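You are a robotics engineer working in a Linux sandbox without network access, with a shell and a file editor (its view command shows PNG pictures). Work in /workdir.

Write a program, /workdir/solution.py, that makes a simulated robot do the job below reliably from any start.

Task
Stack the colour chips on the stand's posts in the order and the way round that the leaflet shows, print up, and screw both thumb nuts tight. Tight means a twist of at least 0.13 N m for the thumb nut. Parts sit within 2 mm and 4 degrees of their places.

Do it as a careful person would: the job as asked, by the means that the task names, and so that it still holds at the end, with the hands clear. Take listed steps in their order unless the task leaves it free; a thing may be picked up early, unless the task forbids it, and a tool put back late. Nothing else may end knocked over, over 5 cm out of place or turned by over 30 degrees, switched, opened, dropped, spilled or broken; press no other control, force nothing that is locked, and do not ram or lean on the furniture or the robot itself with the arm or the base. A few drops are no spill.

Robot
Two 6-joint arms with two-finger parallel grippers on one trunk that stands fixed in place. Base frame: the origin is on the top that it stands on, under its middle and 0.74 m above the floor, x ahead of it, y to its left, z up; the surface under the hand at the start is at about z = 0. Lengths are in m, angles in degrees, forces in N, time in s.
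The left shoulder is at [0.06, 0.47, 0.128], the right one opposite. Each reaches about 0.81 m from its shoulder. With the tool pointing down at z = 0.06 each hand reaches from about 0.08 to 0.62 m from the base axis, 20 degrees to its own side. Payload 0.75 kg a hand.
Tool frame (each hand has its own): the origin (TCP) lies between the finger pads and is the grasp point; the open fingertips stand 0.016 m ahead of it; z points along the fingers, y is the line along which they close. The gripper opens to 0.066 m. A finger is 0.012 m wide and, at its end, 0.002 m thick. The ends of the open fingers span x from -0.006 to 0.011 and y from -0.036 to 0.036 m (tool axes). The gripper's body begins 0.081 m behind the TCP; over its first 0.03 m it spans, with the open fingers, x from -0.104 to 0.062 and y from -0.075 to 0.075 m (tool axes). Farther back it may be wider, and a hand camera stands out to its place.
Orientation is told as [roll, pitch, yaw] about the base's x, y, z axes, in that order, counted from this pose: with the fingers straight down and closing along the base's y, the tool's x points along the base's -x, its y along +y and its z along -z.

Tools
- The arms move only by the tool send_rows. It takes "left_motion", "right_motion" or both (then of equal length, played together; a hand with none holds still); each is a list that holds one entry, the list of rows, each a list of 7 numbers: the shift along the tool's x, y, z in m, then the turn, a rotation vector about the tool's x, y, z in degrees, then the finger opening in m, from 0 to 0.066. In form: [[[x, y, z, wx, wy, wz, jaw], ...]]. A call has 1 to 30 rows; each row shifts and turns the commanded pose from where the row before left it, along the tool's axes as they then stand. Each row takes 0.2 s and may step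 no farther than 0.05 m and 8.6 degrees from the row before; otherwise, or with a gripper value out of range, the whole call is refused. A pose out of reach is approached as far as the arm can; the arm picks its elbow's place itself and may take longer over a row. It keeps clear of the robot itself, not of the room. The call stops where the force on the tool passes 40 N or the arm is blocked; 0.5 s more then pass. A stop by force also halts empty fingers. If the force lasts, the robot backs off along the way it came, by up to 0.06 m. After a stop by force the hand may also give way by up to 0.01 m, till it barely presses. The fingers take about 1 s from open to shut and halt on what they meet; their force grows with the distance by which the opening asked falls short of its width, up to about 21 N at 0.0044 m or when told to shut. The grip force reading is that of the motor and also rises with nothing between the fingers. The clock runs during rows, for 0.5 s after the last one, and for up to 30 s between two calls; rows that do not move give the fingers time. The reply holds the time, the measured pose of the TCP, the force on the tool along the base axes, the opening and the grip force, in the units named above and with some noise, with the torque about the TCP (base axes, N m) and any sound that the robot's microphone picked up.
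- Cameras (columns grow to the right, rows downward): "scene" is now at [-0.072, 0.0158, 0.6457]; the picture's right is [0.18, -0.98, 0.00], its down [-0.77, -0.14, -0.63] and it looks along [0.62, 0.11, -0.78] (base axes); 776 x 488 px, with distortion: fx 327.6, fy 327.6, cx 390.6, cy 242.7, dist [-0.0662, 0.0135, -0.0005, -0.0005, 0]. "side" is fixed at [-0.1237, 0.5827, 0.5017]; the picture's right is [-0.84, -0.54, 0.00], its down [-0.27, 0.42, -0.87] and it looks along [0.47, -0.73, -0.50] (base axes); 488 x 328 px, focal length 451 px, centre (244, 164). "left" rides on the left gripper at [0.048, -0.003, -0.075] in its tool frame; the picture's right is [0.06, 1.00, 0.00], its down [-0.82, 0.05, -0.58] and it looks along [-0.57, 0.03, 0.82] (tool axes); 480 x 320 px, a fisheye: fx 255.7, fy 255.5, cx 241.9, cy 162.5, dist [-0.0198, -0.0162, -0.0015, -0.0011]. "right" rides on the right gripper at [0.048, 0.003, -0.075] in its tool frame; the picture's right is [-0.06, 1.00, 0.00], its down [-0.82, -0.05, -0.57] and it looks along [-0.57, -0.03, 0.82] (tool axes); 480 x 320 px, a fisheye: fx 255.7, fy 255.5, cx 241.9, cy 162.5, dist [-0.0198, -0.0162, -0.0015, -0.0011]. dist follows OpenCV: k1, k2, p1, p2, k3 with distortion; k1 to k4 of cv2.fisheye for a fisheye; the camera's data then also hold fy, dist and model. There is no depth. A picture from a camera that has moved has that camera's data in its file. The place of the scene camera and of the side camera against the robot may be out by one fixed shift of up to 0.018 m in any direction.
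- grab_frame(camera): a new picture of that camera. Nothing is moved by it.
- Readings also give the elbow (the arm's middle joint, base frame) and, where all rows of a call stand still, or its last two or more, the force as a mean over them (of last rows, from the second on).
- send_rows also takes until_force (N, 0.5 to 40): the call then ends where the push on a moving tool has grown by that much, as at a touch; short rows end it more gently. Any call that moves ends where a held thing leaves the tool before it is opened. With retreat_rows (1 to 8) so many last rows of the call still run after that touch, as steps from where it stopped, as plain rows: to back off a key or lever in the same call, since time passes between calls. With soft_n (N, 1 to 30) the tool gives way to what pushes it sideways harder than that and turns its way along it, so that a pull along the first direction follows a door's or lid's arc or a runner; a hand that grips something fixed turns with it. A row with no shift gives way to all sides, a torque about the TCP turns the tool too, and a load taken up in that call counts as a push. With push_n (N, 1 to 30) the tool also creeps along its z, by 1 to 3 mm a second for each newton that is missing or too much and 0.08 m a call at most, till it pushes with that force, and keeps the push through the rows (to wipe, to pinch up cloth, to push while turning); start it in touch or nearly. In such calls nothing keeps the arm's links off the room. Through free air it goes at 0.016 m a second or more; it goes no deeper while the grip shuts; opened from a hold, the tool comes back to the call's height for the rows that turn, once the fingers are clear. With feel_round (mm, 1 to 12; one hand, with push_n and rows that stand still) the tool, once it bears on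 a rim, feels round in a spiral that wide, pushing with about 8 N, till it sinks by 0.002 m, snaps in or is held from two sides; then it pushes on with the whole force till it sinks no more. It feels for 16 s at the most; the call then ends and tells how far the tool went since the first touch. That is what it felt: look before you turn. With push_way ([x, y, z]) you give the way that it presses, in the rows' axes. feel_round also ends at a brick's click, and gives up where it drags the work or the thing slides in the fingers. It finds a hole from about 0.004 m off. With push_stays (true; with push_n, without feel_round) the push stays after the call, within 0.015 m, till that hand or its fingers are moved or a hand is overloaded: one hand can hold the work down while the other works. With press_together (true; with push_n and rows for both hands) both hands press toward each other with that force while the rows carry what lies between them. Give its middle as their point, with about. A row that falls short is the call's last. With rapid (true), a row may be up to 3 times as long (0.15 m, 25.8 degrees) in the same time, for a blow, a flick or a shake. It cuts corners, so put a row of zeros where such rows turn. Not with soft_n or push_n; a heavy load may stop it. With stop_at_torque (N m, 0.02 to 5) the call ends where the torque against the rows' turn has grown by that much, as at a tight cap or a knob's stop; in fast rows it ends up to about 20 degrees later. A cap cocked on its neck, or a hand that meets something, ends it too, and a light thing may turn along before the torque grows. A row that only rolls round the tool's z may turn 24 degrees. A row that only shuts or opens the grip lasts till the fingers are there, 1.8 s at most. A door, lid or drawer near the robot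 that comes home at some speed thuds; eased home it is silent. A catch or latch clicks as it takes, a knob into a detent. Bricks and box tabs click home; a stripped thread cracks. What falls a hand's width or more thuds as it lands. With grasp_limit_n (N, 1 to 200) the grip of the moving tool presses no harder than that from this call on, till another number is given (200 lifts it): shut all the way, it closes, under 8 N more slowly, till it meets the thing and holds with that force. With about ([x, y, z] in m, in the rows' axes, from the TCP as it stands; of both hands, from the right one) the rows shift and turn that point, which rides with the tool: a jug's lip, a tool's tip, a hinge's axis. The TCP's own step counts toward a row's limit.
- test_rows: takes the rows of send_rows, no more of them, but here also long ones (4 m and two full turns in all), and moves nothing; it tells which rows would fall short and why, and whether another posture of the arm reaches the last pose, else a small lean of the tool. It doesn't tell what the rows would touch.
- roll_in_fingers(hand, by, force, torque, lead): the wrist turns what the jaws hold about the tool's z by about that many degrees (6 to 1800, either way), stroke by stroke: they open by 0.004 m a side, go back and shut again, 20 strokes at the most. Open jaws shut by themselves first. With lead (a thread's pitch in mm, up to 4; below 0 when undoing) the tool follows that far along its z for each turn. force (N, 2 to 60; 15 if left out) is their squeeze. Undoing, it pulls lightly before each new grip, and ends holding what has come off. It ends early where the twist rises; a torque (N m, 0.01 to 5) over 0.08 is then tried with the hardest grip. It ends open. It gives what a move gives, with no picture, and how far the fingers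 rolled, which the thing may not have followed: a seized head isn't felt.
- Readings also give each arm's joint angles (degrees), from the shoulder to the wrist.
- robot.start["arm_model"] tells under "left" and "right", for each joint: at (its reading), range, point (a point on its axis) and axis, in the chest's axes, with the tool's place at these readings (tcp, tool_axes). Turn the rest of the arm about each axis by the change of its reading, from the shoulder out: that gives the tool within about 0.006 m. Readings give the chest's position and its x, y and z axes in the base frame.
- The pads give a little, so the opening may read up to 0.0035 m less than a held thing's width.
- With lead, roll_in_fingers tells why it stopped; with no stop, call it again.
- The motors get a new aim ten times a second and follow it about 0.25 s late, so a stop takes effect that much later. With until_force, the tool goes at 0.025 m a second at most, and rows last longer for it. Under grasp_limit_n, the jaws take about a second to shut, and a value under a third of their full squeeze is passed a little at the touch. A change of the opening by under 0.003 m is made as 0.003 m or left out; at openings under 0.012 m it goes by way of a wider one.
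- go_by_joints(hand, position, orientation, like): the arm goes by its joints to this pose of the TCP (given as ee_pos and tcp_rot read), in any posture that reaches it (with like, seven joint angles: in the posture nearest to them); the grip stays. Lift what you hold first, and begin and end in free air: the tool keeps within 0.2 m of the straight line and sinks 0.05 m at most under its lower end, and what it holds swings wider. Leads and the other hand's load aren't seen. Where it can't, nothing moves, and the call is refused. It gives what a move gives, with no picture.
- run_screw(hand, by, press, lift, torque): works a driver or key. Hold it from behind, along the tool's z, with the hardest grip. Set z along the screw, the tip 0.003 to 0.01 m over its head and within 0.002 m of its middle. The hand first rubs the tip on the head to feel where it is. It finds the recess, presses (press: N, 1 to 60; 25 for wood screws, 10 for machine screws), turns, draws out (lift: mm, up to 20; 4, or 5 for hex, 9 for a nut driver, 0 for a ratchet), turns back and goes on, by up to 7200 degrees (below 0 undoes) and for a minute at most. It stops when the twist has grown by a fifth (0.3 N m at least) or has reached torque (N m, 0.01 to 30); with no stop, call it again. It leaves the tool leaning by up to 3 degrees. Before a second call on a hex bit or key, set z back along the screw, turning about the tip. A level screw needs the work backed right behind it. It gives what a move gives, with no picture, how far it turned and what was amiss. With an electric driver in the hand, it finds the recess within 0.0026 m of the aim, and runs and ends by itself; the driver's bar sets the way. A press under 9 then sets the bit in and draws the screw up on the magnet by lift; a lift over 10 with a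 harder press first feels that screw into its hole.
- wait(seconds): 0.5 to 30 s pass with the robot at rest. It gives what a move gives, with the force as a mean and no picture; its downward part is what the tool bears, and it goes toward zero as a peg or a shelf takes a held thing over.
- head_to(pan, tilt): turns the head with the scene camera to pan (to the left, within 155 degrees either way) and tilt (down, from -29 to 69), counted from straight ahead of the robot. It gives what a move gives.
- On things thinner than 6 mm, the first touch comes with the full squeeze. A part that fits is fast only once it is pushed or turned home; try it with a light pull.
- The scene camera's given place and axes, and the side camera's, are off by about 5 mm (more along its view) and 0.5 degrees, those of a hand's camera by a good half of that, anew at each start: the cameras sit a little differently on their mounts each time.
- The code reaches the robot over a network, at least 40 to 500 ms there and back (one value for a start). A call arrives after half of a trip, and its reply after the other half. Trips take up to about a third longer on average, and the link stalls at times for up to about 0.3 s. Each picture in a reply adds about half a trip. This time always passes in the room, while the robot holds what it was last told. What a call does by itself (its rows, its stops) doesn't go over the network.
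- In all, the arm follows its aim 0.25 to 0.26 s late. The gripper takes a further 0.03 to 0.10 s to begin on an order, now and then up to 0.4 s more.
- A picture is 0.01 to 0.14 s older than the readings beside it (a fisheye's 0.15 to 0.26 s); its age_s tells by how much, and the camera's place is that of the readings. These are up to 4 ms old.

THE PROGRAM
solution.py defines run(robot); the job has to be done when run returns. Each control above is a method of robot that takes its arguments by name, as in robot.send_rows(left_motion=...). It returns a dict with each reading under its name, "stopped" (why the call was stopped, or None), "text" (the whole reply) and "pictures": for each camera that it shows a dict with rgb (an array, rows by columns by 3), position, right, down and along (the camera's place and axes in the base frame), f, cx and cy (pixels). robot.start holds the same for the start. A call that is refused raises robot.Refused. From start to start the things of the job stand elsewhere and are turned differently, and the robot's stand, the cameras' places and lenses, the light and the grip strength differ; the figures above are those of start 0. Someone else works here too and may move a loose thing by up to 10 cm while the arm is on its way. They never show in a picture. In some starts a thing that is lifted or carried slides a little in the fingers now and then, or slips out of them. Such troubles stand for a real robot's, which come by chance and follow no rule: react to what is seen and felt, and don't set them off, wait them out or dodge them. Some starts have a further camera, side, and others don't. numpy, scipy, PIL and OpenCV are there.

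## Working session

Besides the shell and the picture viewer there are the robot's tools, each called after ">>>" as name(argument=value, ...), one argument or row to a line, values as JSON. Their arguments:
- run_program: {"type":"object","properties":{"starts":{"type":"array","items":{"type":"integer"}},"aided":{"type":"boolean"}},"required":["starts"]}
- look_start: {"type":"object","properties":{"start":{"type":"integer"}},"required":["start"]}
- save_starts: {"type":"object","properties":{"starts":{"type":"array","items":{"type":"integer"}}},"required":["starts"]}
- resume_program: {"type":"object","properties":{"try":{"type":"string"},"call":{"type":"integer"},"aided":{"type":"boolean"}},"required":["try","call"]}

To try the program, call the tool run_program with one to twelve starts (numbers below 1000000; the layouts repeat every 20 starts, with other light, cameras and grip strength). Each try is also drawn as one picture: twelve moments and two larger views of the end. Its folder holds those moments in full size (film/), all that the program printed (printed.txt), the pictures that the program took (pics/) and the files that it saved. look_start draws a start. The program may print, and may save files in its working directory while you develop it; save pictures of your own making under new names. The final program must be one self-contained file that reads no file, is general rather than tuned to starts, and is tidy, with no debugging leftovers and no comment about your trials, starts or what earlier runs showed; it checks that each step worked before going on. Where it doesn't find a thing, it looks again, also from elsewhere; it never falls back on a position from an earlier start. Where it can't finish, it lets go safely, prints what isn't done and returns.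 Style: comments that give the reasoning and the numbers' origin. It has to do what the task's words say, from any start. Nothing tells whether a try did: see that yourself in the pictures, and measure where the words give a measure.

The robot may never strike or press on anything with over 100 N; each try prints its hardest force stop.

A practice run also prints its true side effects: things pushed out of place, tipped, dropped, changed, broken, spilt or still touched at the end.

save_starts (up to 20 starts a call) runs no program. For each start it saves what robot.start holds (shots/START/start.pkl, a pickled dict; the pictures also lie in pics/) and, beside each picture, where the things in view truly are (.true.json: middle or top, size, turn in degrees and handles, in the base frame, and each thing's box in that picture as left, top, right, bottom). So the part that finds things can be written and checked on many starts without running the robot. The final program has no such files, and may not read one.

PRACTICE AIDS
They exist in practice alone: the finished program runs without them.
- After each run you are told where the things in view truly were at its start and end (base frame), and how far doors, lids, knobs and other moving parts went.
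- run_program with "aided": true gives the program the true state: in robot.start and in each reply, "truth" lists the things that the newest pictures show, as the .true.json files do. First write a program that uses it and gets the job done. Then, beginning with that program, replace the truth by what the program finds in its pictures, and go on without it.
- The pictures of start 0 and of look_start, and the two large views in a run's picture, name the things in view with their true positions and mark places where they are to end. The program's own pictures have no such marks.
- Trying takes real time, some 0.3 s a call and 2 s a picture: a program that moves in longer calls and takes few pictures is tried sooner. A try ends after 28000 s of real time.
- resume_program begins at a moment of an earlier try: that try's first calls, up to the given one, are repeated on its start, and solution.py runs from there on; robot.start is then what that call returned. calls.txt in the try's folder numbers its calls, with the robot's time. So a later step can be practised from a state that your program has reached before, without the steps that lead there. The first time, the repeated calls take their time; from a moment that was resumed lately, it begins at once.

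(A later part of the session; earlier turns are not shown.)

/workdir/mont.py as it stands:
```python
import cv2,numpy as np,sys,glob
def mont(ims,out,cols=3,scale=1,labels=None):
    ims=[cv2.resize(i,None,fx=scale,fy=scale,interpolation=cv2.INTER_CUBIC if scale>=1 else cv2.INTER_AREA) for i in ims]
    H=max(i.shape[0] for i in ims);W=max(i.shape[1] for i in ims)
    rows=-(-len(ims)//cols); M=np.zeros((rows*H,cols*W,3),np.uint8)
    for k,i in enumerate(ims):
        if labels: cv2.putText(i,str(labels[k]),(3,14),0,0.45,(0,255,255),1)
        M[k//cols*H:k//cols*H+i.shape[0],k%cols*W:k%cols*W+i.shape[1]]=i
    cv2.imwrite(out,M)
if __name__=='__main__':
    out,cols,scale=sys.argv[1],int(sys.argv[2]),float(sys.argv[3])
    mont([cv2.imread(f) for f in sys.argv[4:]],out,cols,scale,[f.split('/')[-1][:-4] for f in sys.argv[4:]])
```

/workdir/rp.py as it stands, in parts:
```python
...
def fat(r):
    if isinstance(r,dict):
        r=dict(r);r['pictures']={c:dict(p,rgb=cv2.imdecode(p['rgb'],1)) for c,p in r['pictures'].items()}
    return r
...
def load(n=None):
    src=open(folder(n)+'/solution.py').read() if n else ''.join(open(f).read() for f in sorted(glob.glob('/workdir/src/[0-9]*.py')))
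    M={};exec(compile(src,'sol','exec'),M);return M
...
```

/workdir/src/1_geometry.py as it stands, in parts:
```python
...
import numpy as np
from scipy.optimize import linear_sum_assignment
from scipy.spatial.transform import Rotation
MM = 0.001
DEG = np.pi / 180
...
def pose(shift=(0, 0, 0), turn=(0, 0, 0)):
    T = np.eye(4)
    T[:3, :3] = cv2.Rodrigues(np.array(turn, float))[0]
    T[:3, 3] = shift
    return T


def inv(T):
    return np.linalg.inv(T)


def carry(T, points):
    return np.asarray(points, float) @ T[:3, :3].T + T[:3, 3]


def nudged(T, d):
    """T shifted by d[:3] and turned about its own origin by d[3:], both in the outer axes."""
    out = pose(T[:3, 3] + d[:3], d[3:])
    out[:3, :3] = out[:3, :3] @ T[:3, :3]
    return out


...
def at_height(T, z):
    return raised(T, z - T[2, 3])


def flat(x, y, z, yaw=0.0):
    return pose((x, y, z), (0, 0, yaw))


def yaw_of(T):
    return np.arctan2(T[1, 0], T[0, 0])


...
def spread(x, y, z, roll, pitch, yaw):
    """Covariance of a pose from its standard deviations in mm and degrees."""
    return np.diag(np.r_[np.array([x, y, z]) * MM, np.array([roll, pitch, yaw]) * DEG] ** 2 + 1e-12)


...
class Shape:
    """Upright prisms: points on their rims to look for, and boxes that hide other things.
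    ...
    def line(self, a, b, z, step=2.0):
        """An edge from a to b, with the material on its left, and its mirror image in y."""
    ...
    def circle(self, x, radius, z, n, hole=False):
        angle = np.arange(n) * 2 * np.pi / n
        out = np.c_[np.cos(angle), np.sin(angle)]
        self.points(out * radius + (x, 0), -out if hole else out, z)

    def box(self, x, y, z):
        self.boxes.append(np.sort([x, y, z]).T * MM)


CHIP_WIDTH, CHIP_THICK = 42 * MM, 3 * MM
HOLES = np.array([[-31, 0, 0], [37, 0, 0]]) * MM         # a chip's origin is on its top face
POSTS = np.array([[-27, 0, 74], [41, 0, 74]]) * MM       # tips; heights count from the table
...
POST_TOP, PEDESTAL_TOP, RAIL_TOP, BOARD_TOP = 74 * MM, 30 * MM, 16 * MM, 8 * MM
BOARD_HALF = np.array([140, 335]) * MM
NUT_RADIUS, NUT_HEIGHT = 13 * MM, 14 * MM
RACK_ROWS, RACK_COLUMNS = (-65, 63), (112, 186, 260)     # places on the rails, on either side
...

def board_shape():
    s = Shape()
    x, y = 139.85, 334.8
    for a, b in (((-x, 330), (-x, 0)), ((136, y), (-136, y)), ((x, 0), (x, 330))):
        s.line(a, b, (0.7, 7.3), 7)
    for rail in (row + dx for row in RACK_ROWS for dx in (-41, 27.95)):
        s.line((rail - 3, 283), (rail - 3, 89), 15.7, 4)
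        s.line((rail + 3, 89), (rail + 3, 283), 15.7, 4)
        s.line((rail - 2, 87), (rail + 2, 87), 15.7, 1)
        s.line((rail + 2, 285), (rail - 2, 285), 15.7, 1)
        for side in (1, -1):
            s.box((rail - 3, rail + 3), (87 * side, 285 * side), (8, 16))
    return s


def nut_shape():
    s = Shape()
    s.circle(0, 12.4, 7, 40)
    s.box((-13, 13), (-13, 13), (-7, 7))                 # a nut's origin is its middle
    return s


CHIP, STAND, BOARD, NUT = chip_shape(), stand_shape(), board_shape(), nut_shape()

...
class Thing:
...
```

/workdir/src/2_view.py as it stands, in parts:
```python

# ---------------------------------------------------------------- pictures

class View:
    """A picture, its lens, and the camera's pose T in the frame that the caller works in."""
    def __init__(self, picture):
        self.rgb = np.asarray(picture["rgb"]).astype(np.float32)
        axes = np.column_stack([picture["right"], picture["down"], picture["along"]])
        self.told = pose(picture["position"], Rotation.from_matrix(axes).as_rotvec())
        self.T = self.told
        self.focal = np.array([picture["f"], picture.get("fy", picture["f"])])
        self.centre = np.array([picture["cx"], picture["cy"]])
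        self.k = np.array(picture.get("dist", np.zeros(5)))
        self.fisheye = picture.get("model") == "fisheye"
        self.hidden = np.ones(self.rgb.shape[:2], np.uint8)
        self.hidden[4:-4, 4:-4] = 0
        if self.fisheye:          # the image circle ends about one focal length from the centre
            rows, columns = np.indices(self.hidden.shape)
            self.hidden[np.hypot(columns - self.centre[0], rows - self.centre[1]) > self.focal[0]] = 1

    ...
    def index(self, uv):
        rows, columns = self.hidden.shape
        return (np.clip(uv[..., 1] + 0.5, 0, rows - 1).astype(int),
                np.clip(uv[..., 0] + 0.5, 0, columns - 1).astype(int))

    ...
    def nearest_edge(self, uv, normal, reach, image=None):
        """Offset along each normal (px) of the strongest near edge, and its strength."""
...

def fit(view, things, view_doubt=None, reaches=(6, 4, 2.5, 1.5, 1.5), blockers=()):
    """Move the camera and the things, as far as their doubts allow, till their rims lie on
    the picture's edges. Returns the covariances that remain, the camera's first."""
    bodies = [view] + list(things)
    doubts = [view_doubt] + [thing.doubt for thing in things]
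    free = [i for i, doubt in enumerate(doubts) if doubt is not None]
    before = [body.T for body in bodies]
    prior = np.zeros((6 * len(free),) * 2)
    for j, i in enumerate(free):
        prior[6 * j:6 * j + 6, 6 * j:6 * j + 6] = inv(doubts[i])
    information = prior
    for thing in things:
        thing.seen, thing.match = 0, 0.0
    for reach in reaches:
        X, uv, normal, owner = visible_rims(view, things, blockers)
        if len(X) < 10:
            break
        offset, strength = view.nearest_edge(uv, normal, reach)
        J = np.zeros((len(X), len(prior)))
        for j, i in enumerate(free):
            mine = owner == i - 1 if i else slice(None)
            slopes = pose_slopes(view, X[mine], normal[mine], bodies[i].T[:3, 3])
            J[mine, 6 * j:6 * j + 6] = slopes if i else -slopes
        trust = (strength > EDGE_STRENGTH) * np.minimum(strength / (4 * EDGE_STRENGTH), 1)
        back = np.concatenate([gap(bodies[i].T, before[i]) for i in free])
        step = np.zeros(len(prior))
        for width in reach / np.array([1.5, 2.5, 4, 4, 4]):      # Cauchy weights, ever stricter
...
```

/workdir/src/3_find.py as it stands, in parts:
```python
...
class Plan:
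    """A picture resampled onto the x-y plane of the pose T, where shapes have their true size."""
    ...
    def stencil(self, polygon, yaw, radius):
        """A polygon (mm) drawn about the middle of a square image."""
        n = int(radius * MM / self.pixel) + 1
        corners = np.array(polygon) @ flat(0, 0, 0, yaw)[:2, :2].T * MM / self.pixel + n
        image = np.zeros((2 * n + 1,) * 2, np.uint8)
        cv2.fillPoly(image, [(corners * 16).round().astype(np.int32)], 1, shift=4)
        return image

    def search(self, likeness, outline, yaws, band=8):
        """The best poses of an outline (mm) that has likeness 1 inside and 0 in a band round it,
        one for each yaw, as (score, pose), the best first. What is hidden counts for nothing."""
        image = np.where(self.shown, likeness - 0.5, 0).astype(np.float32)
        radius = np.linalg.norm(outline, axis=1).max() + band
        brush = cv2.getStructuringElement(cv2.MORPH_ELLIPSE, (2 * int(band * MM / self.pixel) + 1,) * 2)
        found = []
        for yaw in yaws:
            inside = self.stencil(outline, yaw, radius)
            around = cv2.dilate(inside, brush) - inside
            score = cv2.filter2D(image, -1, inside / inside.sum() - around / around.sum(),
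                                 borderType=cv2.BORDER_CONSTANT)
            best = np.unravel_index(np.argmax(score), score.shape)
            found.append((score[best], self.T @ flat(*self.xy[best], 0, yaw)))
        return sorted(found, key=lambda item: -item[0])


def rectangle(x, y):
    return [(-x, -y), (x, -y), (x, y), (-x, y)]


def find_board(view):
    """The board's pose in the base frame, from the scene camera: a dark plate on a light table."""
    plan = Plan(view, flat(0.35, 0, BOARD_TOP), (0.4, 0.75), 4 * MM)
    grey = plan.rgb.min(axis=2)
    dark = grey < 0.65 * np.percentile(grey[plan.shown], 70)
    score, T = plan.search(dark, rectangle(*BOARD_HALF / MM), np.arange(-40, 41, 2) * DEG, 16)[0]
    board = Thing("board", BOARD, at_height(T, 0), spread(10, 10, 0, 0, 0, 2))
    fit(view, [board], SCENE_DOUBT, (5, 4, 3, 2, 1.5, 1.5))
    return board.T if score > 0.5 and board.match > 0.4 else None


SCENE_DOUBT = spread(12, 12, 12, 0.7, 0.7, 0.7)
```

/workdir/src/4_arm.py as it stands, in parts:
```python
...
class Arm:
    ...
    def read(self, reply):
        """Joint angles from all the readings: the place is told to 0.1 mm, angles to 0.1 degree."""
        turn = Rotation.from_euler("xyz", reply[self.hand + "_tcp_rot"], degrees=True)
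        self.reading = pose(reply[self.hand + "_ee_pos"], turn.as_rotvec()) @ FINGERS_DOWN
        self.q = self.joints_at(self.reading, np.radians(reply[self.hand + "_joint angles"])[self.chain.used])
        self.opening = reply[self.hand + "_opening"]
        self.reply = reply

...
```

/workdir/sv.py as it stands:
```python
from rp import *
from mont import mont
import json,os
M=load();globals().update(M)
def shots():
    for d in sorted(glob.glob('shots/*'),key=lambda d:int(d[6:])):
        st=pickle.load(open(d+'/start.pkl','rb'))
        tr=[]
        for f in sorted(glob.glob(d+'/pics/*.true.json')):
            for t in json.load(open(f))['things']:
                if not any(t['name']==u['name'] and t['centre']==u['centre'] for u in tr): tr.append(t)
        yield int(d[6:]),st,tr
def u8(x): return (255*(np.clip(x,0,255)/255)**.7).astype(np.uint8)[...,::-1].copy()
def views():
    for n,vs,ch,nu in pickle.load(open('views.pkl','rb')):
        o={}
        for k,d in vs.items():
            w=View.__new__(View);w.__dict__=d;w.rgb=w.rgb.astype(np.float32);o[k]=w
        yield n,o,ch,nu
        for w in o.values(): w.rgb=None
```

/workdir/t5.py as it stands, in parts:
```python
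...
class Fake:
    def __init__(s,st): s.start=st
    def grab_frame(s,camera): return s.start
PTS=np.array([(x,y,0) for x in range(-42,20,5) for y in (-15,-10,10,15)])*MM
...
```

View /workdir/v/a.png

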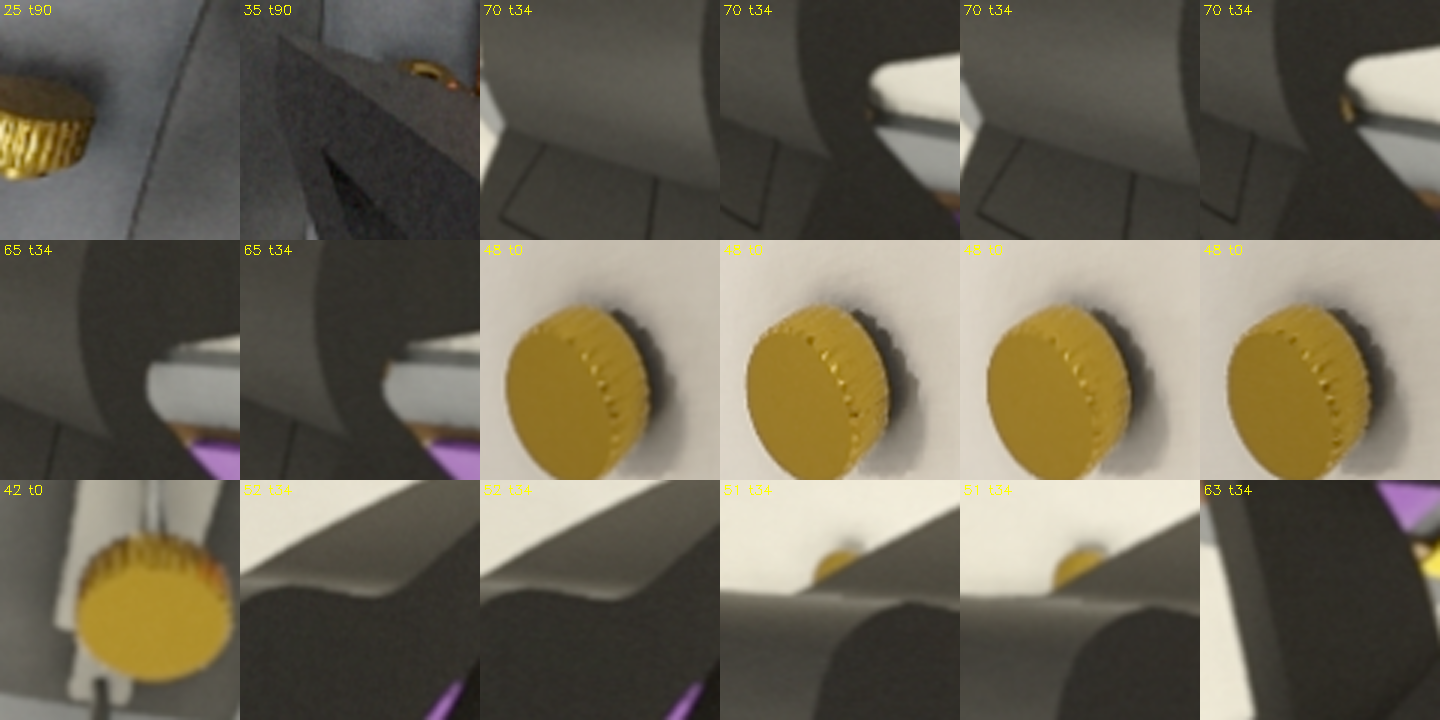

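```bash
cd /workdir
python3 - <<'E'
s=open('src/1_geometry.py').read()
s=s.replace("from scipy.optimize import linear_sum_assignment","from scipy.optimize import least_squares, linear_sum_assignment")
s=s.replace("42 * MM, 3 * MM","42 * MM, 3.2 * MM")
a=s.index("NUT_RADIUS, NUT_HEIGHT"); b=s.index("def board_shape")
s=s[:a]+'''NUT_WIDTH, NUT_HEIGHT = 26 * MM, 14 * MM                 # a nut's origin is its middle
RACK_ROWS = (-65, 63)
RACK_PLACES = [flat(x * MM, y * MM, RAIL_TOP + CHIP_THICK)
               for x in RACK_ROWS for y in (-260, -186, -112, 112, 186, 260)]
CHIP_OUTLINE = [(-47, 16), (-45.5, 19.5), (-42, 21), (19.5, 21), (22, 19.5), (24, 17), (27, 10), (47, 10)]
CHIP_OUTLINE += [(x, -y) for x, y in reversed(CHIP_OUTLINE)]
# Rings round a nut, as radius and height: its top face, its knurled head and its collar.
NUT_HULL = np.array([(r * np.cos(a), r * np.sin(a), z) for a in np.arange(0, 360, 10) * DEG
                     for r, z in ((12.4, 7), (12.7, 6), (12.7, -2), (7, -7))]) * MM


def chip_shape():
    s = Shape()
    s.line((-47, 15), (-47, 0), 0)
    s.line((18, 21), (-41, 21), 0)
    s.line((26.2, 12), (24, 17), 0)
    s.line((45, 10), (29, 10), 0)
    s.line((47, 0), (47, 7.5), 0, 1.5)
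    for hole in HOLES:
        s.circle(hole[0] / MM, 3.5, 0, 14, hole=True)
    s.box((-47, 27), (-21, 21), (-3.2, 0))
    s.box((27, 47), (-10, 10), (-3.2, 0))
    return s


def stand_shape(chips=0):
    # The edges are bevelled, so they show about a millimetre inside the faces' heights.
    s = Shape()
    for a, b in (((-65, 41), (-65, 0)), ((61, 44.93), (-61, 44.93)), ((65, 0), (65, 41))):
        s.line(a, b, (9.0, 18.64))
    s.box((-65, 65), (-45, 45), (8, 20))
    s.box((-39, 23), (-15, 15), (20, 30))
    s.box((23, 49), (-8, 8), (20, 30))
    for post in POSTS / MM:
        s.box((post[0] - 3, post[0] + 3), (-3, 3), (30, 74))
    if chips:
        z = (30, 30 + chips * CHIP_THICK / MM)
        s.box((-43, 31), (-21, 21), z)
        s.box((31, 51), (-10, 10), z)
    else:
        for a, b in (((-38.8, 13), (-38.8, 0)), ((21, 14.8), (-37, 14.8)), ((23, 10), (23, 14)),
                     ((47.5, 8), (25, 8)), ((49.1, 0), (49.1, 7))):
            s.line(a, b, 29.35)
    return s


'''+s[b:]
s=s.replace("""            s.box((rail - 3, rail + 3), (87 * side, 285 * side), (8, 16))
""","""            s.box((rail - 3, rail + 3), (87 * side, 285 * side), (8, 16))
    s.box((-140, 140), (-335, 335), (0, 8))
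""")
s=s.replace("""    s.circle(0, 12.4, 7, 40)
    s.box((-13, 13), (-13, 13), (-7, 7))                 # a nut's origin is its middle
""","""    s.box((-13, 13), (-13, 13), (-7, 7))
""")
s=s.replace("CHIP, STAND, BOARD, NUT = chip_shape(), stand_shape(), board_shape(), nut_shape()","CHIP, BOARD, NUT = chip_shape(), board_shape(), nut_shape()")
open('src/1_geometry.py','w').write(s)

s=open('src/2_view.py').read()
s=s.replace("""        self.hidden = np.ones(""","""        self.white = None         # the colour of a white thing, once the board has been found
        self.hidden = np.ones(""")
open('src/2_view.py','w').write(s)

s=open('src/3_find.py').read()
s=s[:s.index("def rectangle")]+'''def rectangle(x, y):
    return [(-x, -y), (x, -y), (x, y), (-x, y)]


# Colours as shares of white, the medians over all cameras. The board serves as a grey card.
CHIP_COLOURS = {
    "black": (0.17, 0.16, 0.16), "blue": (0.20, 0.33, 0.84), "brown": (0.55, 0.28, 0.17),
    "green": (0.33, 0.70, 0.23), "orange": (1.07, 0.60, 0.15), "pink": (1.06, 0.70, 0.88),
    "purple": (0.57, 0.28, 0.79), "red": (0.80, 0.18, 0.17), "teal": (0.18, 0.69, 0.73),
    "white": (1.09, 1.08, 1.12), "yellow": (1.05, 0.92, 0.15)}
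BOARD_GREY, STAND_GREY, RAIL_WOOD = (0.47, 0.47, 0.50), (0.31, 0.31, 0.31), (0.88, 0.73, 0.56)
SCENE_DOUBT = spread(12, 12, 12, 0.7, 0.7, 0.7)      # its mount's play and its fixed shift together


def white_of(view):
    plan = Plan(view, flat(0, 0, BOARD_TOP), BOARD_HALF, 5 * MM)
    return np.median(plan.rgb[plan.shown], axis=0) / BOARD_GREY


def colour_gaps(rgb, colours):
    """Distances to the colours, allowing for light that is a quarter dimmer or a fifth brighter."""
    gaps = []
    for colour in np.array(list(colours)):
        light = np.clip(rgb @ colour / (colour @ colour), 0.75, 1.2)
        gaps.append(np.linalg.norm(rgb - light[..., None] * colour, axis=-1))
    return np.array(gaps)


def has_colour(rgb, name):
    colours = [*CHIP_COLOURS.values(), BOARD_GREY, STAND_GREY, RAIL_WOOD]
    return colour_gaps(rgb, colours).argmin(axis=0) == list(CHIP_COLOURS).index(name)


def colour_share(view, chip):
    """How much of the chip's face, where the chip is thought to be, shows its colour."""
    face = Plan(view, chip.T @ flat(-12 * MM, 0, 0), (31 * MM, 18 * MM))
    return np.sum(has_colour(face.rgb / view.white, chip.name) & face.shown) / max(face.shown.sum(), 1)


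def is_there(view, chip):
    """Whether the last fit saw the chip. Gloss may rob half of its face of the colour."""
    return chip.seen > 40 and chip.match > 0.55 and colour_share(view, chip) > 0.3


def find_board(view):
    """The board's pose in the base frame, from the scene camera: a dark plate on a light table."""
    plan = Plan(view, flat(0.35, 0, BOARD_TOP), (0.4, 0.75), 4 * MM)
    grey = plan.rgb.min(axis=2)
    dark = grey < 0.65 * np.percentile(grey[plan.shown], 70)
    score, T = plan.search(dark, rectangle(*BOARD_HALF / MM), np.arange(-40, 41, 2) * DEG, 16)[0]
    board = Thing("board", BOARD, at_height(T, 0), spread(10, 10, 0, 0, 0, 2))
    fit(view, [board], SCENE_DOUBT, (5, 4, 3, 2, 1.5, 1.5))
    if score < 0.5 or board.match < 0.4:
        return None
    view.T = inv(board.T) @ view.T
    view.white = white_of(view)
    return board.T


def find_stand(view, shape):
    """The stand is darker than the board, and its white lettering marks the wide end."""
    plan = Plan(view, flat(0, 0, 0.016), BOARD_HALF)
    dark = (plan.rgb / view.white / BOARD_GREY).max(axis=2) < 0.78
    score, T = plan.search(dark, rectangle(66, 45), np.arange(0, 180, 4) * DEG)[0]

    def lettering(T):
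        strips = [Plan(view, at_height(T, 0.02) @ flat(-0.054, y, 0), (0.007, 0.008), MM) for y in (-0.027, 0.027)]
        return min(strip.rgb.std() for strip in strips)

    T = max(T, T @ flat(0, 0, 0, np.pi), key=lettering)
    stand = Thing("stand", shape, at_height(T, 0), spread(4, 4, 0, 0, 0, 4))
    fit(view, [stand], None, (4, 2.5, 1.5, 1.5))
    return stand if score > 0.25 and stand.match > 0.3 else None


def find_chip(view, name, middle, half, heights):
    """The chip of that colour within half of middle, at any yaw and near one of the heights."""
    found = []
    for z in heights:
        plan = Plan(view, flat(*middle, z), half)
        found += plan.search(has_colour(plan.rgb / view.white, name), CHIP_OUTLINE, np.arange(0, 360, 6) * DEG)[:3]
    # The scene camera is too far off to tell height and tilt.
    doubt = spread(4, 4, 6, 10, 10, 4) if view.fisheye else spread(4, 4, 0, 0, 0, 4)
    chips = [Thing(name, CHIP, T, doubt) for score, T in found if score > 0.4]
    for chip in chips:
        fit(view, [chip], None, (8, 6, 4, 2.5, 1.5, 1.5) if view.fisheye else (2.5, 1.5, 1.5))
    return max(chips, key=lambda chip: chip.match * chip.seen, default=None)


def fit_held_chip(view, chip):
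    """Where the chip sits in the fingers. It can slide along them and swing between them; after a
    long slide only its colour tells its edges from those behind it. Tells whether it matched."""
    before, tries = chip.T, []
    for swing in (None, 0, 20 * DEG, -20 * DEG):
        chip.T = before
        if swing is not None:
            chip.T, chip.doubt = nudged(before, np.r_[0, 0, 0, 0, swing, 0]), spread(8, 1, 4, 4, 15, 3)
            face = cv2.GaussianBlur(has_colour(view.rgb / view.white, chip.name) * np.float32(200), (0, 0), 1.5)
            fit(view, [chip], None, (30, 20, 14, 9, 6), image=face)
        chip.doubt = spread(2, 0.7, 1.5, 2, 3, 1.5)
        fit(view, [chip], None, (5, 4, 2.5, 1.5, 1.5))
        tries.append((chip.match, chip.T))
        if chip.match > 0.75:
            break
    chip.match, T = max(tries, key=lambda item: item[0])
    chip.T = T if chip.match > 0.5 else before
    return chip.match > 0.5


def brass_patches(view, plan):
    """Outlines (in the plan's x and y) of the brass-coloured patches that have a nut's size."""
    red, green, blue = cv2.split(plan.rgb / view.white)
    # Brass in shade has 0.4 more red and green than blue; its edge lies at half of that.
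    brass = ((red + green) / 2 - blue > 0.19) & (green > 0.6 * red) & (green < 1.05 * red)
    mask = brass.astype(np.uint8)
    for operation, width in ((cv2.MORPH_CLOSE, 3 * MM), (cv2.MORPH_OPEN, 9 * MM)):   # knurls; rails
        brush = cv2.getStructuringElement(cv2.MORPH_ELLIPSE, (int(width / plan.pixel) | 1,) * 2)
        mask = cv2.morphologyEx(mask, operation, brush)
    patches = []
    for contour in cv2.findContours(mask, cv2.RETR_EXTERNAL, cv2.CHAIN_APPROX_NONE)[0]:
        short, long = np.sort(cv2.minAreaRect(contour)[1]) * plan.pixel / NUT_WIDTH
        if short > 0.35 and 0.75 < long < 1.8:
            patches.append(plan.xy[contour[:, 0, 1], contour[:, 0, 0]])
    return patches


def find_nuts(view, middle, half):
    plan = Plan(view, flat(*middle, 0.012), half, MM)
    return [plan.T @ flat(*patch.mean(axis=0), 0) for patch in brass_patches(view, plan)]


COMPASS = np.array([(np.cos(a), np.sin(a)) for a in np.arange(0, 360, 15) * DEG]).T


def nut_silhouette(view, T):
    """The eye and how far the nut near T reaches each way, as seen against the plane of T."""
    plan = Plan(view, T, (0.04, 0.04), 0.3 * MM)
    patches = [p for p in brass_patches(view, plan) if np.linalg.norm(p.mean(axis=0)) < 0.016]
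    return (T, view.T[:3, 3], (patches[0] @ COMPASS).max(axis=0)) if patches else None


def fit_nut(silhouettes, guess, doubt, ground=None):
    """The nut's pose that explains the silhouettes (to 0.4 mm) and rests on the height ground,
    and its misfit: about 1 when all is well."""
    def misfits(d):
        hull = carry(nudged(guess, d * np.sqrt(doubt.diagonal())), NUT_HULL)
        out = [] if ground is None else [[(hull[:, 2].min() - ground) / (0.2 * MM)]]
        for T, eye, reach in silhouettes:
            X, eye = carry(inv(T), hull), carry(inv(T), eye)
            cast = eye[:2] + (X - eye)[:, :2] * eye[2] / (eye[2] - X[:, 2:])
            out.append(((cast @ COMPASS).max(axis=0) - reach) / (0.4 * MM))
        return np.concatenate(out + [d])

    best = least_squares(misfits, np.zeros(6), loss="soft_l1", max_nfev=30, ftol=1e-3)
    return 2 * best.cost / len(best.fun), nudged(guess, best.x * np.sqrt(doubt.diagonal()))


# The leaflet: an A3 sheet that leans back behind the board, with 5 x 3 panels under a title.
# Places in mm from a panel's upper left corner; each step's chip hovers over the stand.
PANEL_PITCH = np.array([80.5, 88.7])
PANEL_STAND = [(3, 67), (35, 84), (76, 59), (56, 50), (56, 30), (16, 38), (20, 56)]
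PANEL_CHIP, PANEL_PAPER = (36, 38), (27, 18)


def read_leaflet(view):
    """The chips' colours in the order of panels 2 to 12, or None."""
    pixel = 2.5
    corners = np.array([(column, row) for row in range(3) for column in range(5)]) * PANEL_PITCH + (0, 28)
    ink = np.zeros((int(295 / pixel), int(403 / pixel)), np.float32)
    title, top_view = [(5, 6), (287, 6), (287, 24), (5, 24)], np.add(rectangle(23, 34), (40, 48))
    for polygon in [corner + PANEL_STAND for corner in corners[:14]] + [corners[14] + top_view, title]:
        cv2.fillPoly(ink, [np.int32(np.multiply(polygon, 16 / pixel))], 1, shift=4)
    upright = pose(turn=Rotation.from_euler("xz", (-118, -90), degrees=True).as_rotvec())
    found = []
    for x in np.arange(0.16, 0.37, 0.015):
        for yaw in np.arange(-12, 13, 4) * DEG:
            plan = Plan(view, flat(x, 0, 0.133, yaw) @ upright, (0.45, 0.18), pixel * MM)
            score = -cv2.matchTemplate(plan.rgb.min(axis=2), ink, cv2.TM_CCOEFF_NORMED)
            best = np.unravel_index(np.argmax(score), score.shape)
            found.append((score[best], plan.T @ flat(*plan.xy[best], 0)))
    score, sheet = max(found, key=lambda item: item[0])

    def colour_at(place):
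        patch = Plan(view, sheet @ flat(*place * MM, 0), (7 * MM, 4 * MM), MM)
        return np.median(patch.rgb, axis=(0, 1))

    printed = np.array([colour_at(c + PANEL_CHIP) / colour_at(c + PANEL_PAPER) for c in corners[1:12]])
    gaps = colour_gaps(printed * 1.1, CHIP_COLOURS.values()).T      # paper is as light as the white chip
    steps, colours = linear_sum_assignment(gaps)
    if score < 0.5 or gaps[steps, colours].max() > 0.3:
        return None
    return [list(CHIP_COLOURS)[i] for i in colours]
'''
open('src/3_find.py','w').write(s)
s=open('src/2_view.py').read()
s=s.replace("reaches=(6, 4, 2.5, 1.5, 1.5), blockers=()):","reaches=(6, 4, 2.5, 1.5, 1.5), blockers=(), image=None):").replace("offset, strength = view.nearest_edge(uv, normal, reach)\n        J = np.zeros","offset, strength = view.nearest_edge(uv, normal, reach, image)\n        J = np.zeros")
open('src/2_view.py','w').write(s)
E
cat > t6.py <<'E'
from sv import *
import time
src=''.join(open(f).read() for f in sorted(glob.glob('src/[0-9]*.py'))).replace("    if score < 0.5 or gaps","    print('%.2f'%score,gaps[steps,colours],np.sort(gaps,axis=1)[:,1].min().round(2),sheet[:3,3])\n    if score < 0.5 or gaps")
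M={};exec(src,M);globals().update(M)
for s in (0,4,6,9,12,17):
    D=pickle.load(open(f'runs/008_start{s}/log.pkl','rb'))
    for c in [c for c in D['calls'] if c[0]=='grab_frame'][:2]:
        v=View(fat(c[2])['pictures']['scene']);B=find_board(v);t=time.time();o=read_leaflet(v);t=time.time()-t
        print(s,''.join(x[:2] for x in o) if o else None,'%.1f'%t,[(B@N)[:2,3]/MM for N in find_nuts(v,(-.08,0),(.28,.45))])
E
python3 t6.py; python3 - <<'E'
from sv import *
import time
W=[];t0=time.time()
for n,vs,ch,nu in views():
    v=vs['scene'];v.white=white_of(v)
    st=find_stand(v,stand_shape())
    if st is None: print(n,'no stand');continue
    e=[np.r_[st.T[:2,3]/MM+(13,0),yaw_of(st.T)/DEG,st.match]]
    for c,T in ch.items():
        k=find_chip(v,c,(0,0),BOARD_HALF+.1,[.0192])
        if k is None: print(n,c,'missing');continue
        e.append(np.r_[(k.T-T)[:2,3]/MM,yaw_of(k.T)/DEG,k.match])
        if abs(e[-1][:3]).max()>3: print(n,c,e[-1])
    N=find_nuts(v,(-.08,0),(.28,.45))
    for x,t in nu:
        d=min([np.linalg.norm(T[:2,3]-x[:2]) for T in N],default=1)
        if d>.005: print(n,'nut',d,x)
    W.append(np.r_[e[0],np.abs(e[1:]).max(0)[:3],np.min(e[1:],0)[3],len(N)])
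print(np.min(W,0),np.max(W,0),time.time()-t0)
E
```

```text
0.65 [0.02 0.02 0.03 0.07 0.07 0.01 0.07 0.04 0.04 0.06 0.07] 0.17 [0.31 0.17 0.27]
0 blbrreoryegrteblpupiwh 0.9 [array([153.2 ,  -5.97]), array([130.76, -97.93])]
0.65 [0.01 0.03 0.01 0.06 0.06 0.01 0.06 0.04 0.03 0.05 0.06] 0.18 [0.31 0.17 0.27]
0 blbrreoryegrteblpupiwh 0.9 [array([153.54,  -5.86]), array([130.95, -98.14])]
0.61 [0.01 0.04 0.12 0.31 0.11 0.02 0.05 0.04 0.07 0.04 0.07] 0.15 [0.3  0.27 0.26]
4 None 0.9 [array([ 117.84, -104.77]), array([ 207.06, -270.79])]
0.61 [0.01 0.03 0.05 0.2  0.09 0.02 0.05 0.03 0.03 0.03 0.08] 0.17 [0.3  0.27 0.26]
4 blbrreoryegrteblpupiwh 0.9 [array([ 102.13, -104.44]), array([ 194.48, -271.15])]
0.61 [0.01 0.04 0.03 0.06 0.07 0.03 0.04 0.03 0.01 0.04 0.06] 0.17 [0.32 0.21 0.27]
6 blbrreoryegrteblpupiwh 0.9 [array([ 210.57, -179.97]), array([ 153.88, -250.25])]
0.61 [0.01 0.04 0.02 0.07 0.06 0.04 0.03 0.04 0.01 0.04 0.05] 0.18 [0.32 0.21 0.27]
6 blbrreoryegrteblpupiwh 0.9 [array([ 210.33, -180.06]), array([ 153.18, -250.24])]
0.61 [0.09 0.04 0.03 0.06 0.09 0.03 0.04 0.03 0.04 0.05 0.05] 0.17 [0.32 0.17 0.27]
9 blbrreoryegrteblpupiwh 0.9 [array([ 147.23, -155.51])]
0.61 [0.13 0.04 0.02 0.06 0.09 0.05 0.04 0.04 0.01 0.05 0.05] 0.18 [0.32 0.17 0.27]
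9 blbrreoryegrteblpupiwh 0.9 [array([137.83,  -2.24]), array([ 147.28, -155.33])]
0.63 [0.01 0.05 0.03 0.09 0.07 0.02 0.06 0.05 0.03 0.03 0.05] 0.17 [0.32 0.2  0.27]
12 blbrreoryegrteblpupiwh 0.9 [array([ 134.87, -149.26]), array([ 188.43, -155.6 ])]
0.60 [0.01 0.06 0.03 0.1  0.05 0.04 0.06 0.05 0.04 0.06 0.05] 0.18 [0.32 0.2  0.27]
12 blbrreoryegrteblpupiwh 0.9 [array([ 132.28, -138.01]), array([ 186.04, -144.23])]
0.61 [0.   0.04 0.02 0.07 0.05 0.04 0.04 0.04 0.02 0.05 0.04] 0.18 [0.32 0.24 0.27]
17 blbrreoryegrteblpupiwh 0.9 [array([211.18, -49.25])]
0.62 [0.   0.05 0.01 0.08 0.03 0.05 0.04 0.05 0.02 0.06 0.04] 0.18 [0.32 0.24 0.27]
17 blbrreoryegrteblpupiwh 0.9 [array([205.83, -46.72]), array([  89.87, -151.98])]Traceback (most recent call last):
  File "<stdin>", line 10, in <module>
  File "sol", line 515, in find_chip
  File "sol", line 465, in has_colour
ValueError: 'cover' is not in list
```

```bash
cd /workdir; cat > t7.py <<'E'
from sv import *
ims=[]
def show(view,sheet,corners,ink):
    p=Plan(view,sheet@flat(.2,.15,0),(.2,.15),MM);im=u8(p.rgb)
    for c in corners[1:12]: cv2.rectangle(im,tuple(np.int32(c+PANEL_CHIP-(7,4))),tuple(np.int32(c+PANEL_CHIP+(7,4))),(0,255,0),1)
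    cs=cv2.findContours(cv2.resize(ink,None,fx=2.5,fy=2.5).round().astype(np.uint8),0,1)[0];cv2.drawContours(im,cs,-1,(255,0,0),1)
    ims.append(im)
src=''.join(open(f).read() for f in sorted(glob.glob('src/[0-9]*.py'))).replace("    if score < 0.5 or gaps","    show(view,sheet,corners,ink);print('%.2f'%score,gaps[steps,colours],yaw_of(sheet)/DEG)\n    if score < 0.5 or gaps")
M={'show':show};exec(src,M);globals().update(M)
for s in (0,4,9,12):
    D=pickle.load(open(f'runs/008_start{s}/log.pkl','rb'))
    for c in [c for c in D['calls'] if c[0]=='grab_frame'][:1]:
        v=View(fat(c[2])['pictures']['scene']);B=find_board(v);o=read_leaflet(v)
mont(ims,'v/a.png',2,1.6)
E
python3 t7.py; cat > t8.py <<'E'
from sv import *
import time
W=[];t0=time.time()
for n,vs,ch,nu in views():
    v=vs['scene'];v.white=white_of(v)
    st=find_stand(v,stand_shape())
    if st is None: print(n,'no stand');continue
    e=[np.r_[st.T[:2,3]/MM+(13,0),yaw_of(st.T)/DEG,st.match]]
    for c,T in ch.items():
        k=find_chip(v,c.replace('cover','white'),(0,0),BOARD_HALF+.1,[.0192])
        if k is None: print(n,c,'missing');continue
        e.append(np.r_[(k.T-T)[:2,3]/MM,yaw_of(k.T)/DEG,k.match])
        if abs(e[-1][:3]).max()>3: print(n,c,e[-1])
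    N=find_nuts(v,(-.08,0),(.28,.45))
    for x,t in nu:
        d=min([np.linalg.norm(T[:2,3]-x[:2]) for T in N],default=1)
        if d>.005: print(n,'nut',d,x)
    W.append(np.r_[e[0],np.abs(e[1:]).max(0)[:3],np.min(e[1:],0)[3],len(N)])
print(np.min(W,0),np.max(W,0),time.time()-t0)
E
python3 t8.py
```

```text
0.65 [0.02 0.02 0.03 0.07 0.07 0.01 0.07 0.04 0.04 0.06 0.07] -90.0
0.61 [0.01 0.04 0.12 0.31 0.11 0.02 0.05 0.04 0.07 0.04 0.07] -85.99999999999999
0.61 [0.09 0.04 0.03 0.06 0.09 0.03 0.04 0.03 0.04 0.05 0.05] -93.99999999999999
0.63 [0.01 0.05 0.03 0.09 0.07 0.02 0.06 0.05 0.03 0.03 0.05] -90.0
1 no stand
12 no stand
2351 no stand
3577 no stand
[   0.45   -0.42 -179.9     0.58    0.31    0.24    0.11    0.78    2.  ] [20.65  0.42  0.3   1.    1.99  0.83  0.63  0.95  3.  ] 149.2890202999115
```

View /workdir/v/a.png

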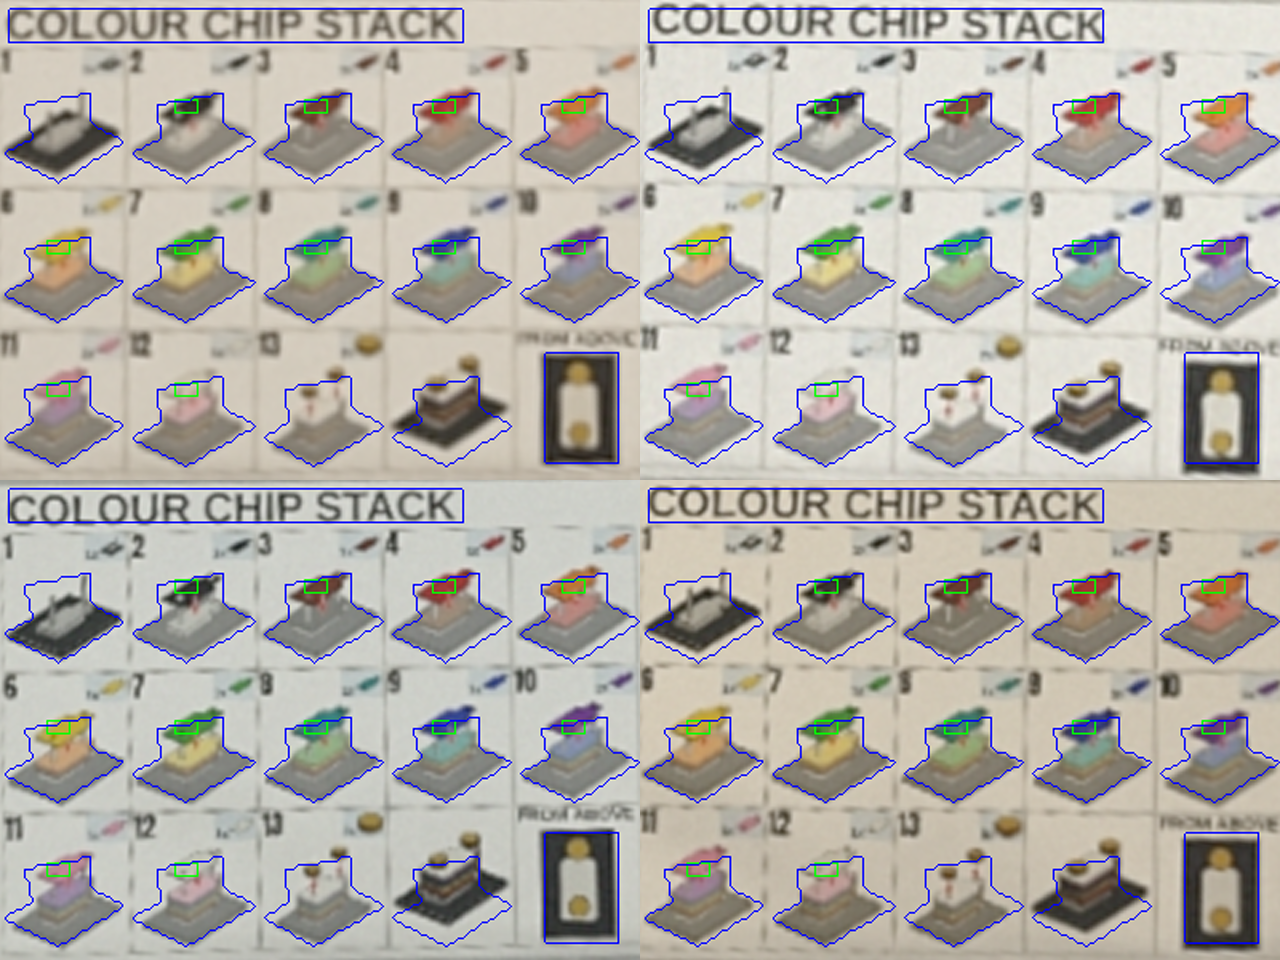

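```bash
cd /workdir; python3 - <<'E'
s=open('src/3_find.py').read()
s=s.replace('''        """The best poses of an outline (mm) that has likeness 1 inside and 0 in a band round it,
        one for each yaw, as (score, pose), the best first. What is hidden counts for nothing."""''','''        """The best poses of an outline (mm) with likeness 1 in a band inside it and 0 in a band outside,
        one for each yaw, as (score, pose), the best first. What is hidden counts for nothing."""''')
s=s.replace('''            inside = self.stencil(outline, yaw, radius)
            around = cv2.dilate(inside, brush) - inside
''','''            whole = self.stencil(outline, yaw, radius)
            inside, around = whole - cv2.erode(whole, brush), cv2.dilate(whole, brush) - whole
''')
s=s.replace("dark = (plan.rgb / view.white / BOARD_GREY).max(axis=2) < 0.78","dark = np.clip(2 - 2 * (plan.rgb / view.white / BOARD_GREY).max(axis=2), 0, 1)")
s=s.replace("score > 0.25 and stand.match > 0.3","score > 0.1 and stand.match > 0.4")
s=s.replace("PANEL_CHIP, PANEL_PAPER = (36, 38), (27, 18)","PANEL_CHIPS = [(36, 39.5 - 0.55 * step) for step in range(11)]      # higher as the stack grows\nPANEL_PAPER = (27, 16)")
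s=s.replace("""    for polygon in [corner + PANEL_STAND for corner in corners[:14]] + [corners[14] + top_view, title]:""","""    drawings = [corner + PANEL_STAND for corner in (*corners[:13], corners[13] - (0, 10))]
    for polygon in drawings + [corners[14] + top_view, title]:""")
s=s.replace("np.arange(-12, 13, 4)","np.arange(-12, 13, 2)")
s=s.replace("""    printed = np.array([colour_at(c + PANEL_CHIP) / colour_at(c + PANEL_PAPER) for c in corners[1:12]])""","""    printed = np.array([colour_at(corner + chip) / colour_at(corner + PANEL_PAPER)
                        for corner, chip in zip(corners[1:], PANEL_CHIPS)])""")
open('src/3_find.py','w').write(s)
E
python3 t6.py | cut -c1-90; sed -i 's/        if abs(e\[-1\]\[:3\]).max()>3: print(n,c,e\[-1\])/&\n    if abs(e[0][:3]).max()>3: print(n,"stand",e[0])/; s/^    W.append(np/    if len(N)!=2: print(n,[T[:2,3] for T in N])\n&/' t8.py; python3 t8.py
```

```text
0.17 [1.27 2.32 0.71 0.85 0.32 1.29 0.53 2.22 0.82 0.89 0.97] 0.27 [0.29 0.44 0.24]
2 [array([-0.09,  0.09]), array([-0.19,  0.03]), array([-0.2 , -0.03])]
7 [array([-0.1 ,  0.12]), array([-0.21, -0.03]), array([-0.17, -0.2 ])]
2914 [array([-0.09,  0.09]), array([-0.19,  0.06]), array([-0.22, -0.01])]
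[ 0.45 -0.45 -0.33  0.94  0.31  0.24  0.11  0.75  2.  ] [0.96 0.42 0.3  1.   1.99 0.83 0.63 0.95 3.  ] 156.1042582988739Traceback (most recent call last):
  File "/workdir/t6.py", line 9, in <module>
    print(s,''.join(x[:2] for x in o) if o else None,'%.1f'%t,[(B@N)[:2,3]/MM for N in find_nuts(v,(-.08,0),(.28,.45))])
                                                                                       ~~~~~~~~~^^^^^^^^^^^^^^^^^^^^^^
  File "<string>", line 563, in find_nuts
  File "<string>", line 546, in brass_patches
TypeError: unsupported operand type(s) for /: 'float' and 'NoneType'
```

```bash
cd /workdir; cat > t9.py <<'E'
from sv import *
src=''.join(open(f).read() for f in sorted(glob.glob('src/[0-9]*.py'))).replace("    if score < 0.5 or board.match","    R.append((score,board.match,*(board.T-T)[:2,3]/MM,*T[:2,3]))\n    if score < 0.5 or board.match")
R=[];M={'R':R};exec(src,M);globals().update(M)
for s in (0,4,6,9,12,17):
    D=pickle.load(open(f'runs/008_start{s}/log.pkl','rb'))
    for c in [c for c in D['calls'] if c[0]=='grab_frame'][:2]:
        v=View(fat(c[2])['pictures']['scene']);B=find_board(v)
print(np.array(R));R.clear()
for n,st,tr in shots(): find_board(View(st['pictures']['scene']))
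print(np.min(R,0),np.max(R,0))
E
python3 t9.py
```

```text
[[  0.37   0.75  -3.03   0.13   0.35  -0.05]
 [  0.43   0.75  -2.56   1.61   0.35  -0.05]
 [  0.37   0.75  -3.75  -0.49   0.35  -0.06]
 [  0.5    0.75  -4.54   0.49   0.35  -0.06]
 [  0.86   0.75  -1.82   0.14   0.34  -0.16]
 [  0.87   0.75  -2.3   -0.2    0.34  -0.16]
 [  0.67   0.71  -0.89   0.95   0.34  -0.05]
 [  0.82   0.72  -0.73   1.3    0.34  -0.05]
 [  0.48   0.72  -7.67   5.3    0.37  -0.17]
 [  0.61   0.72  -5.94   3.48   0.36  -0.16]
 [  0.35   0.69 -10.92   5.42   0.36  -0.07]
 [  0.51   0.74  -3.99   4.61   0.35  -0.07]]
[ 0.4   0.71 -9.35 -2.4   0.29 -0.17] [ 0.91  0.79  3.93  7.92  0.37 -0.05]
```

```bash
cd /workdir; sed -i 's/    dark = grey < 0.65 \* np.percentile(grey\[plan.shown\], 70)/    dark = np.clip(2 - 2 * grey \/ np.percentile(grey[plan.shown], 90), 0, 1)      # half as light/; s/    if score < 0.5 or board.match < 0.4:/    if score < 0.3 or board.match < 0.45:/' src/3_find.py; sed -i 's/score < 0.5 or board/score < 0.3 or board/g' t9.py; python3 t9.py; python3 t6.py | cut -c1-90 | grep -v wh
```

```text
[[ 0.42  0.75 -3.04  1.63  0.35 -0.05]
 [ 0.42  0.75 -2.56  0.09  0.35 -0.05]
 [ 0.51  0.75 -3.75 -0.49  0.35 -0.06]
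 [ 0.48  0.75 -2.89 -1.01  0.35 -0.06]
 [ 0.62  0.75 -1.82  0.14  0.34 -0.16]
 [ 0.59  0.75 -2.3  -0.2   0.34 -0.16]
 [ 0.64  0.71 -0.89  0.95  0.34 -0.05]
 [ 0.58  0.72 -0.72 -0.18  0.34 -0.05]
 [ 0.4   0.72 -5.88  0.68  0.36 -0.15]
 [ 0.41  0.72 -5.83  0.43  0.36 -0.15]
 [ 0.45  0.73 -1.78  1.04  0.34 -0.06]
 [ 0.44  0.74 -2.31  0.14  0.34 -0.05]]
[ 0.37  0.71 -5.84 -2.4   0.29 -0.17] [ 0.61  0.79  3.99  7.92  0.36 -0.05]
0.67 [0.02 0.03 0.03 0.07 0.07 0.01 0.07 0.04 0.04 0.06 0.07] 0.17 [0.31 0.17 0.27]
0.66 [0.01 0.03 0.01 0.07 0.06 0.01 0.05 0.04 0.02 0.06 0.06] 0.18 [0.31 0.17 0.27]
0.66 [0.03 0.04 0.04 0.07 0.09 0.02 0.06 0.04 0.04 0.06 0.06] 0.17 [0.3  0.26 0.27]
0.66 [0.01 0.03 0.04 0.06 0.07 0.02 0.05 0.03 0.02 0.05 0.06] 0.17 [0.3  0.26 0.27]
0.62 [0.01 0.04 0.02 0.06 0.07 0.03 0.04 0.03 0.01 0.05 0.06] 0.17 [0.32 0.21 0.27]
0.62 [0.02 0.04 0.02 0.07 0.06 0.04 0.02 0.04 0.01 0.04 0.05] 0.19 [0.32 0.21 0.27]
0.64 [0.01 0.04 0.04 0.08 0.07 0.03 0.03 0.03 0.01 0.06 0.06] 0.16 [0.32 0.18 0.27]
0.64 [0.01 0.04 0.03 0.07 0.06 0.05 0.04 0.05 0.   0.05 0.05] 0.18 [0.32 0.18 0.27]
0.64 [0.01 0.05 0.03 0.08 0.06 0.03 0.06 0.05 0.03 0.06 0.05] 0.17 [0.33 0.2  0.27]
0.62 [0.01 0.05 0.02 0.09 0.05 0.05 0.06 0.05 0.03 0.07 0.05] 0.18 [0.33 0.2  0.27]
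0.63 [0.   0.04 0.02 0.07 0.06 0.04 0.03 0.05 0.01 0.05 0.04] 0.18 [0.32 0.24 0.27]
0.64 [0.   0.05 0.01 0.08 0.03 0.05 0.04 0.05 0.02 0.06 0.04] 0.18 [0.32 0.24 0.27]
```

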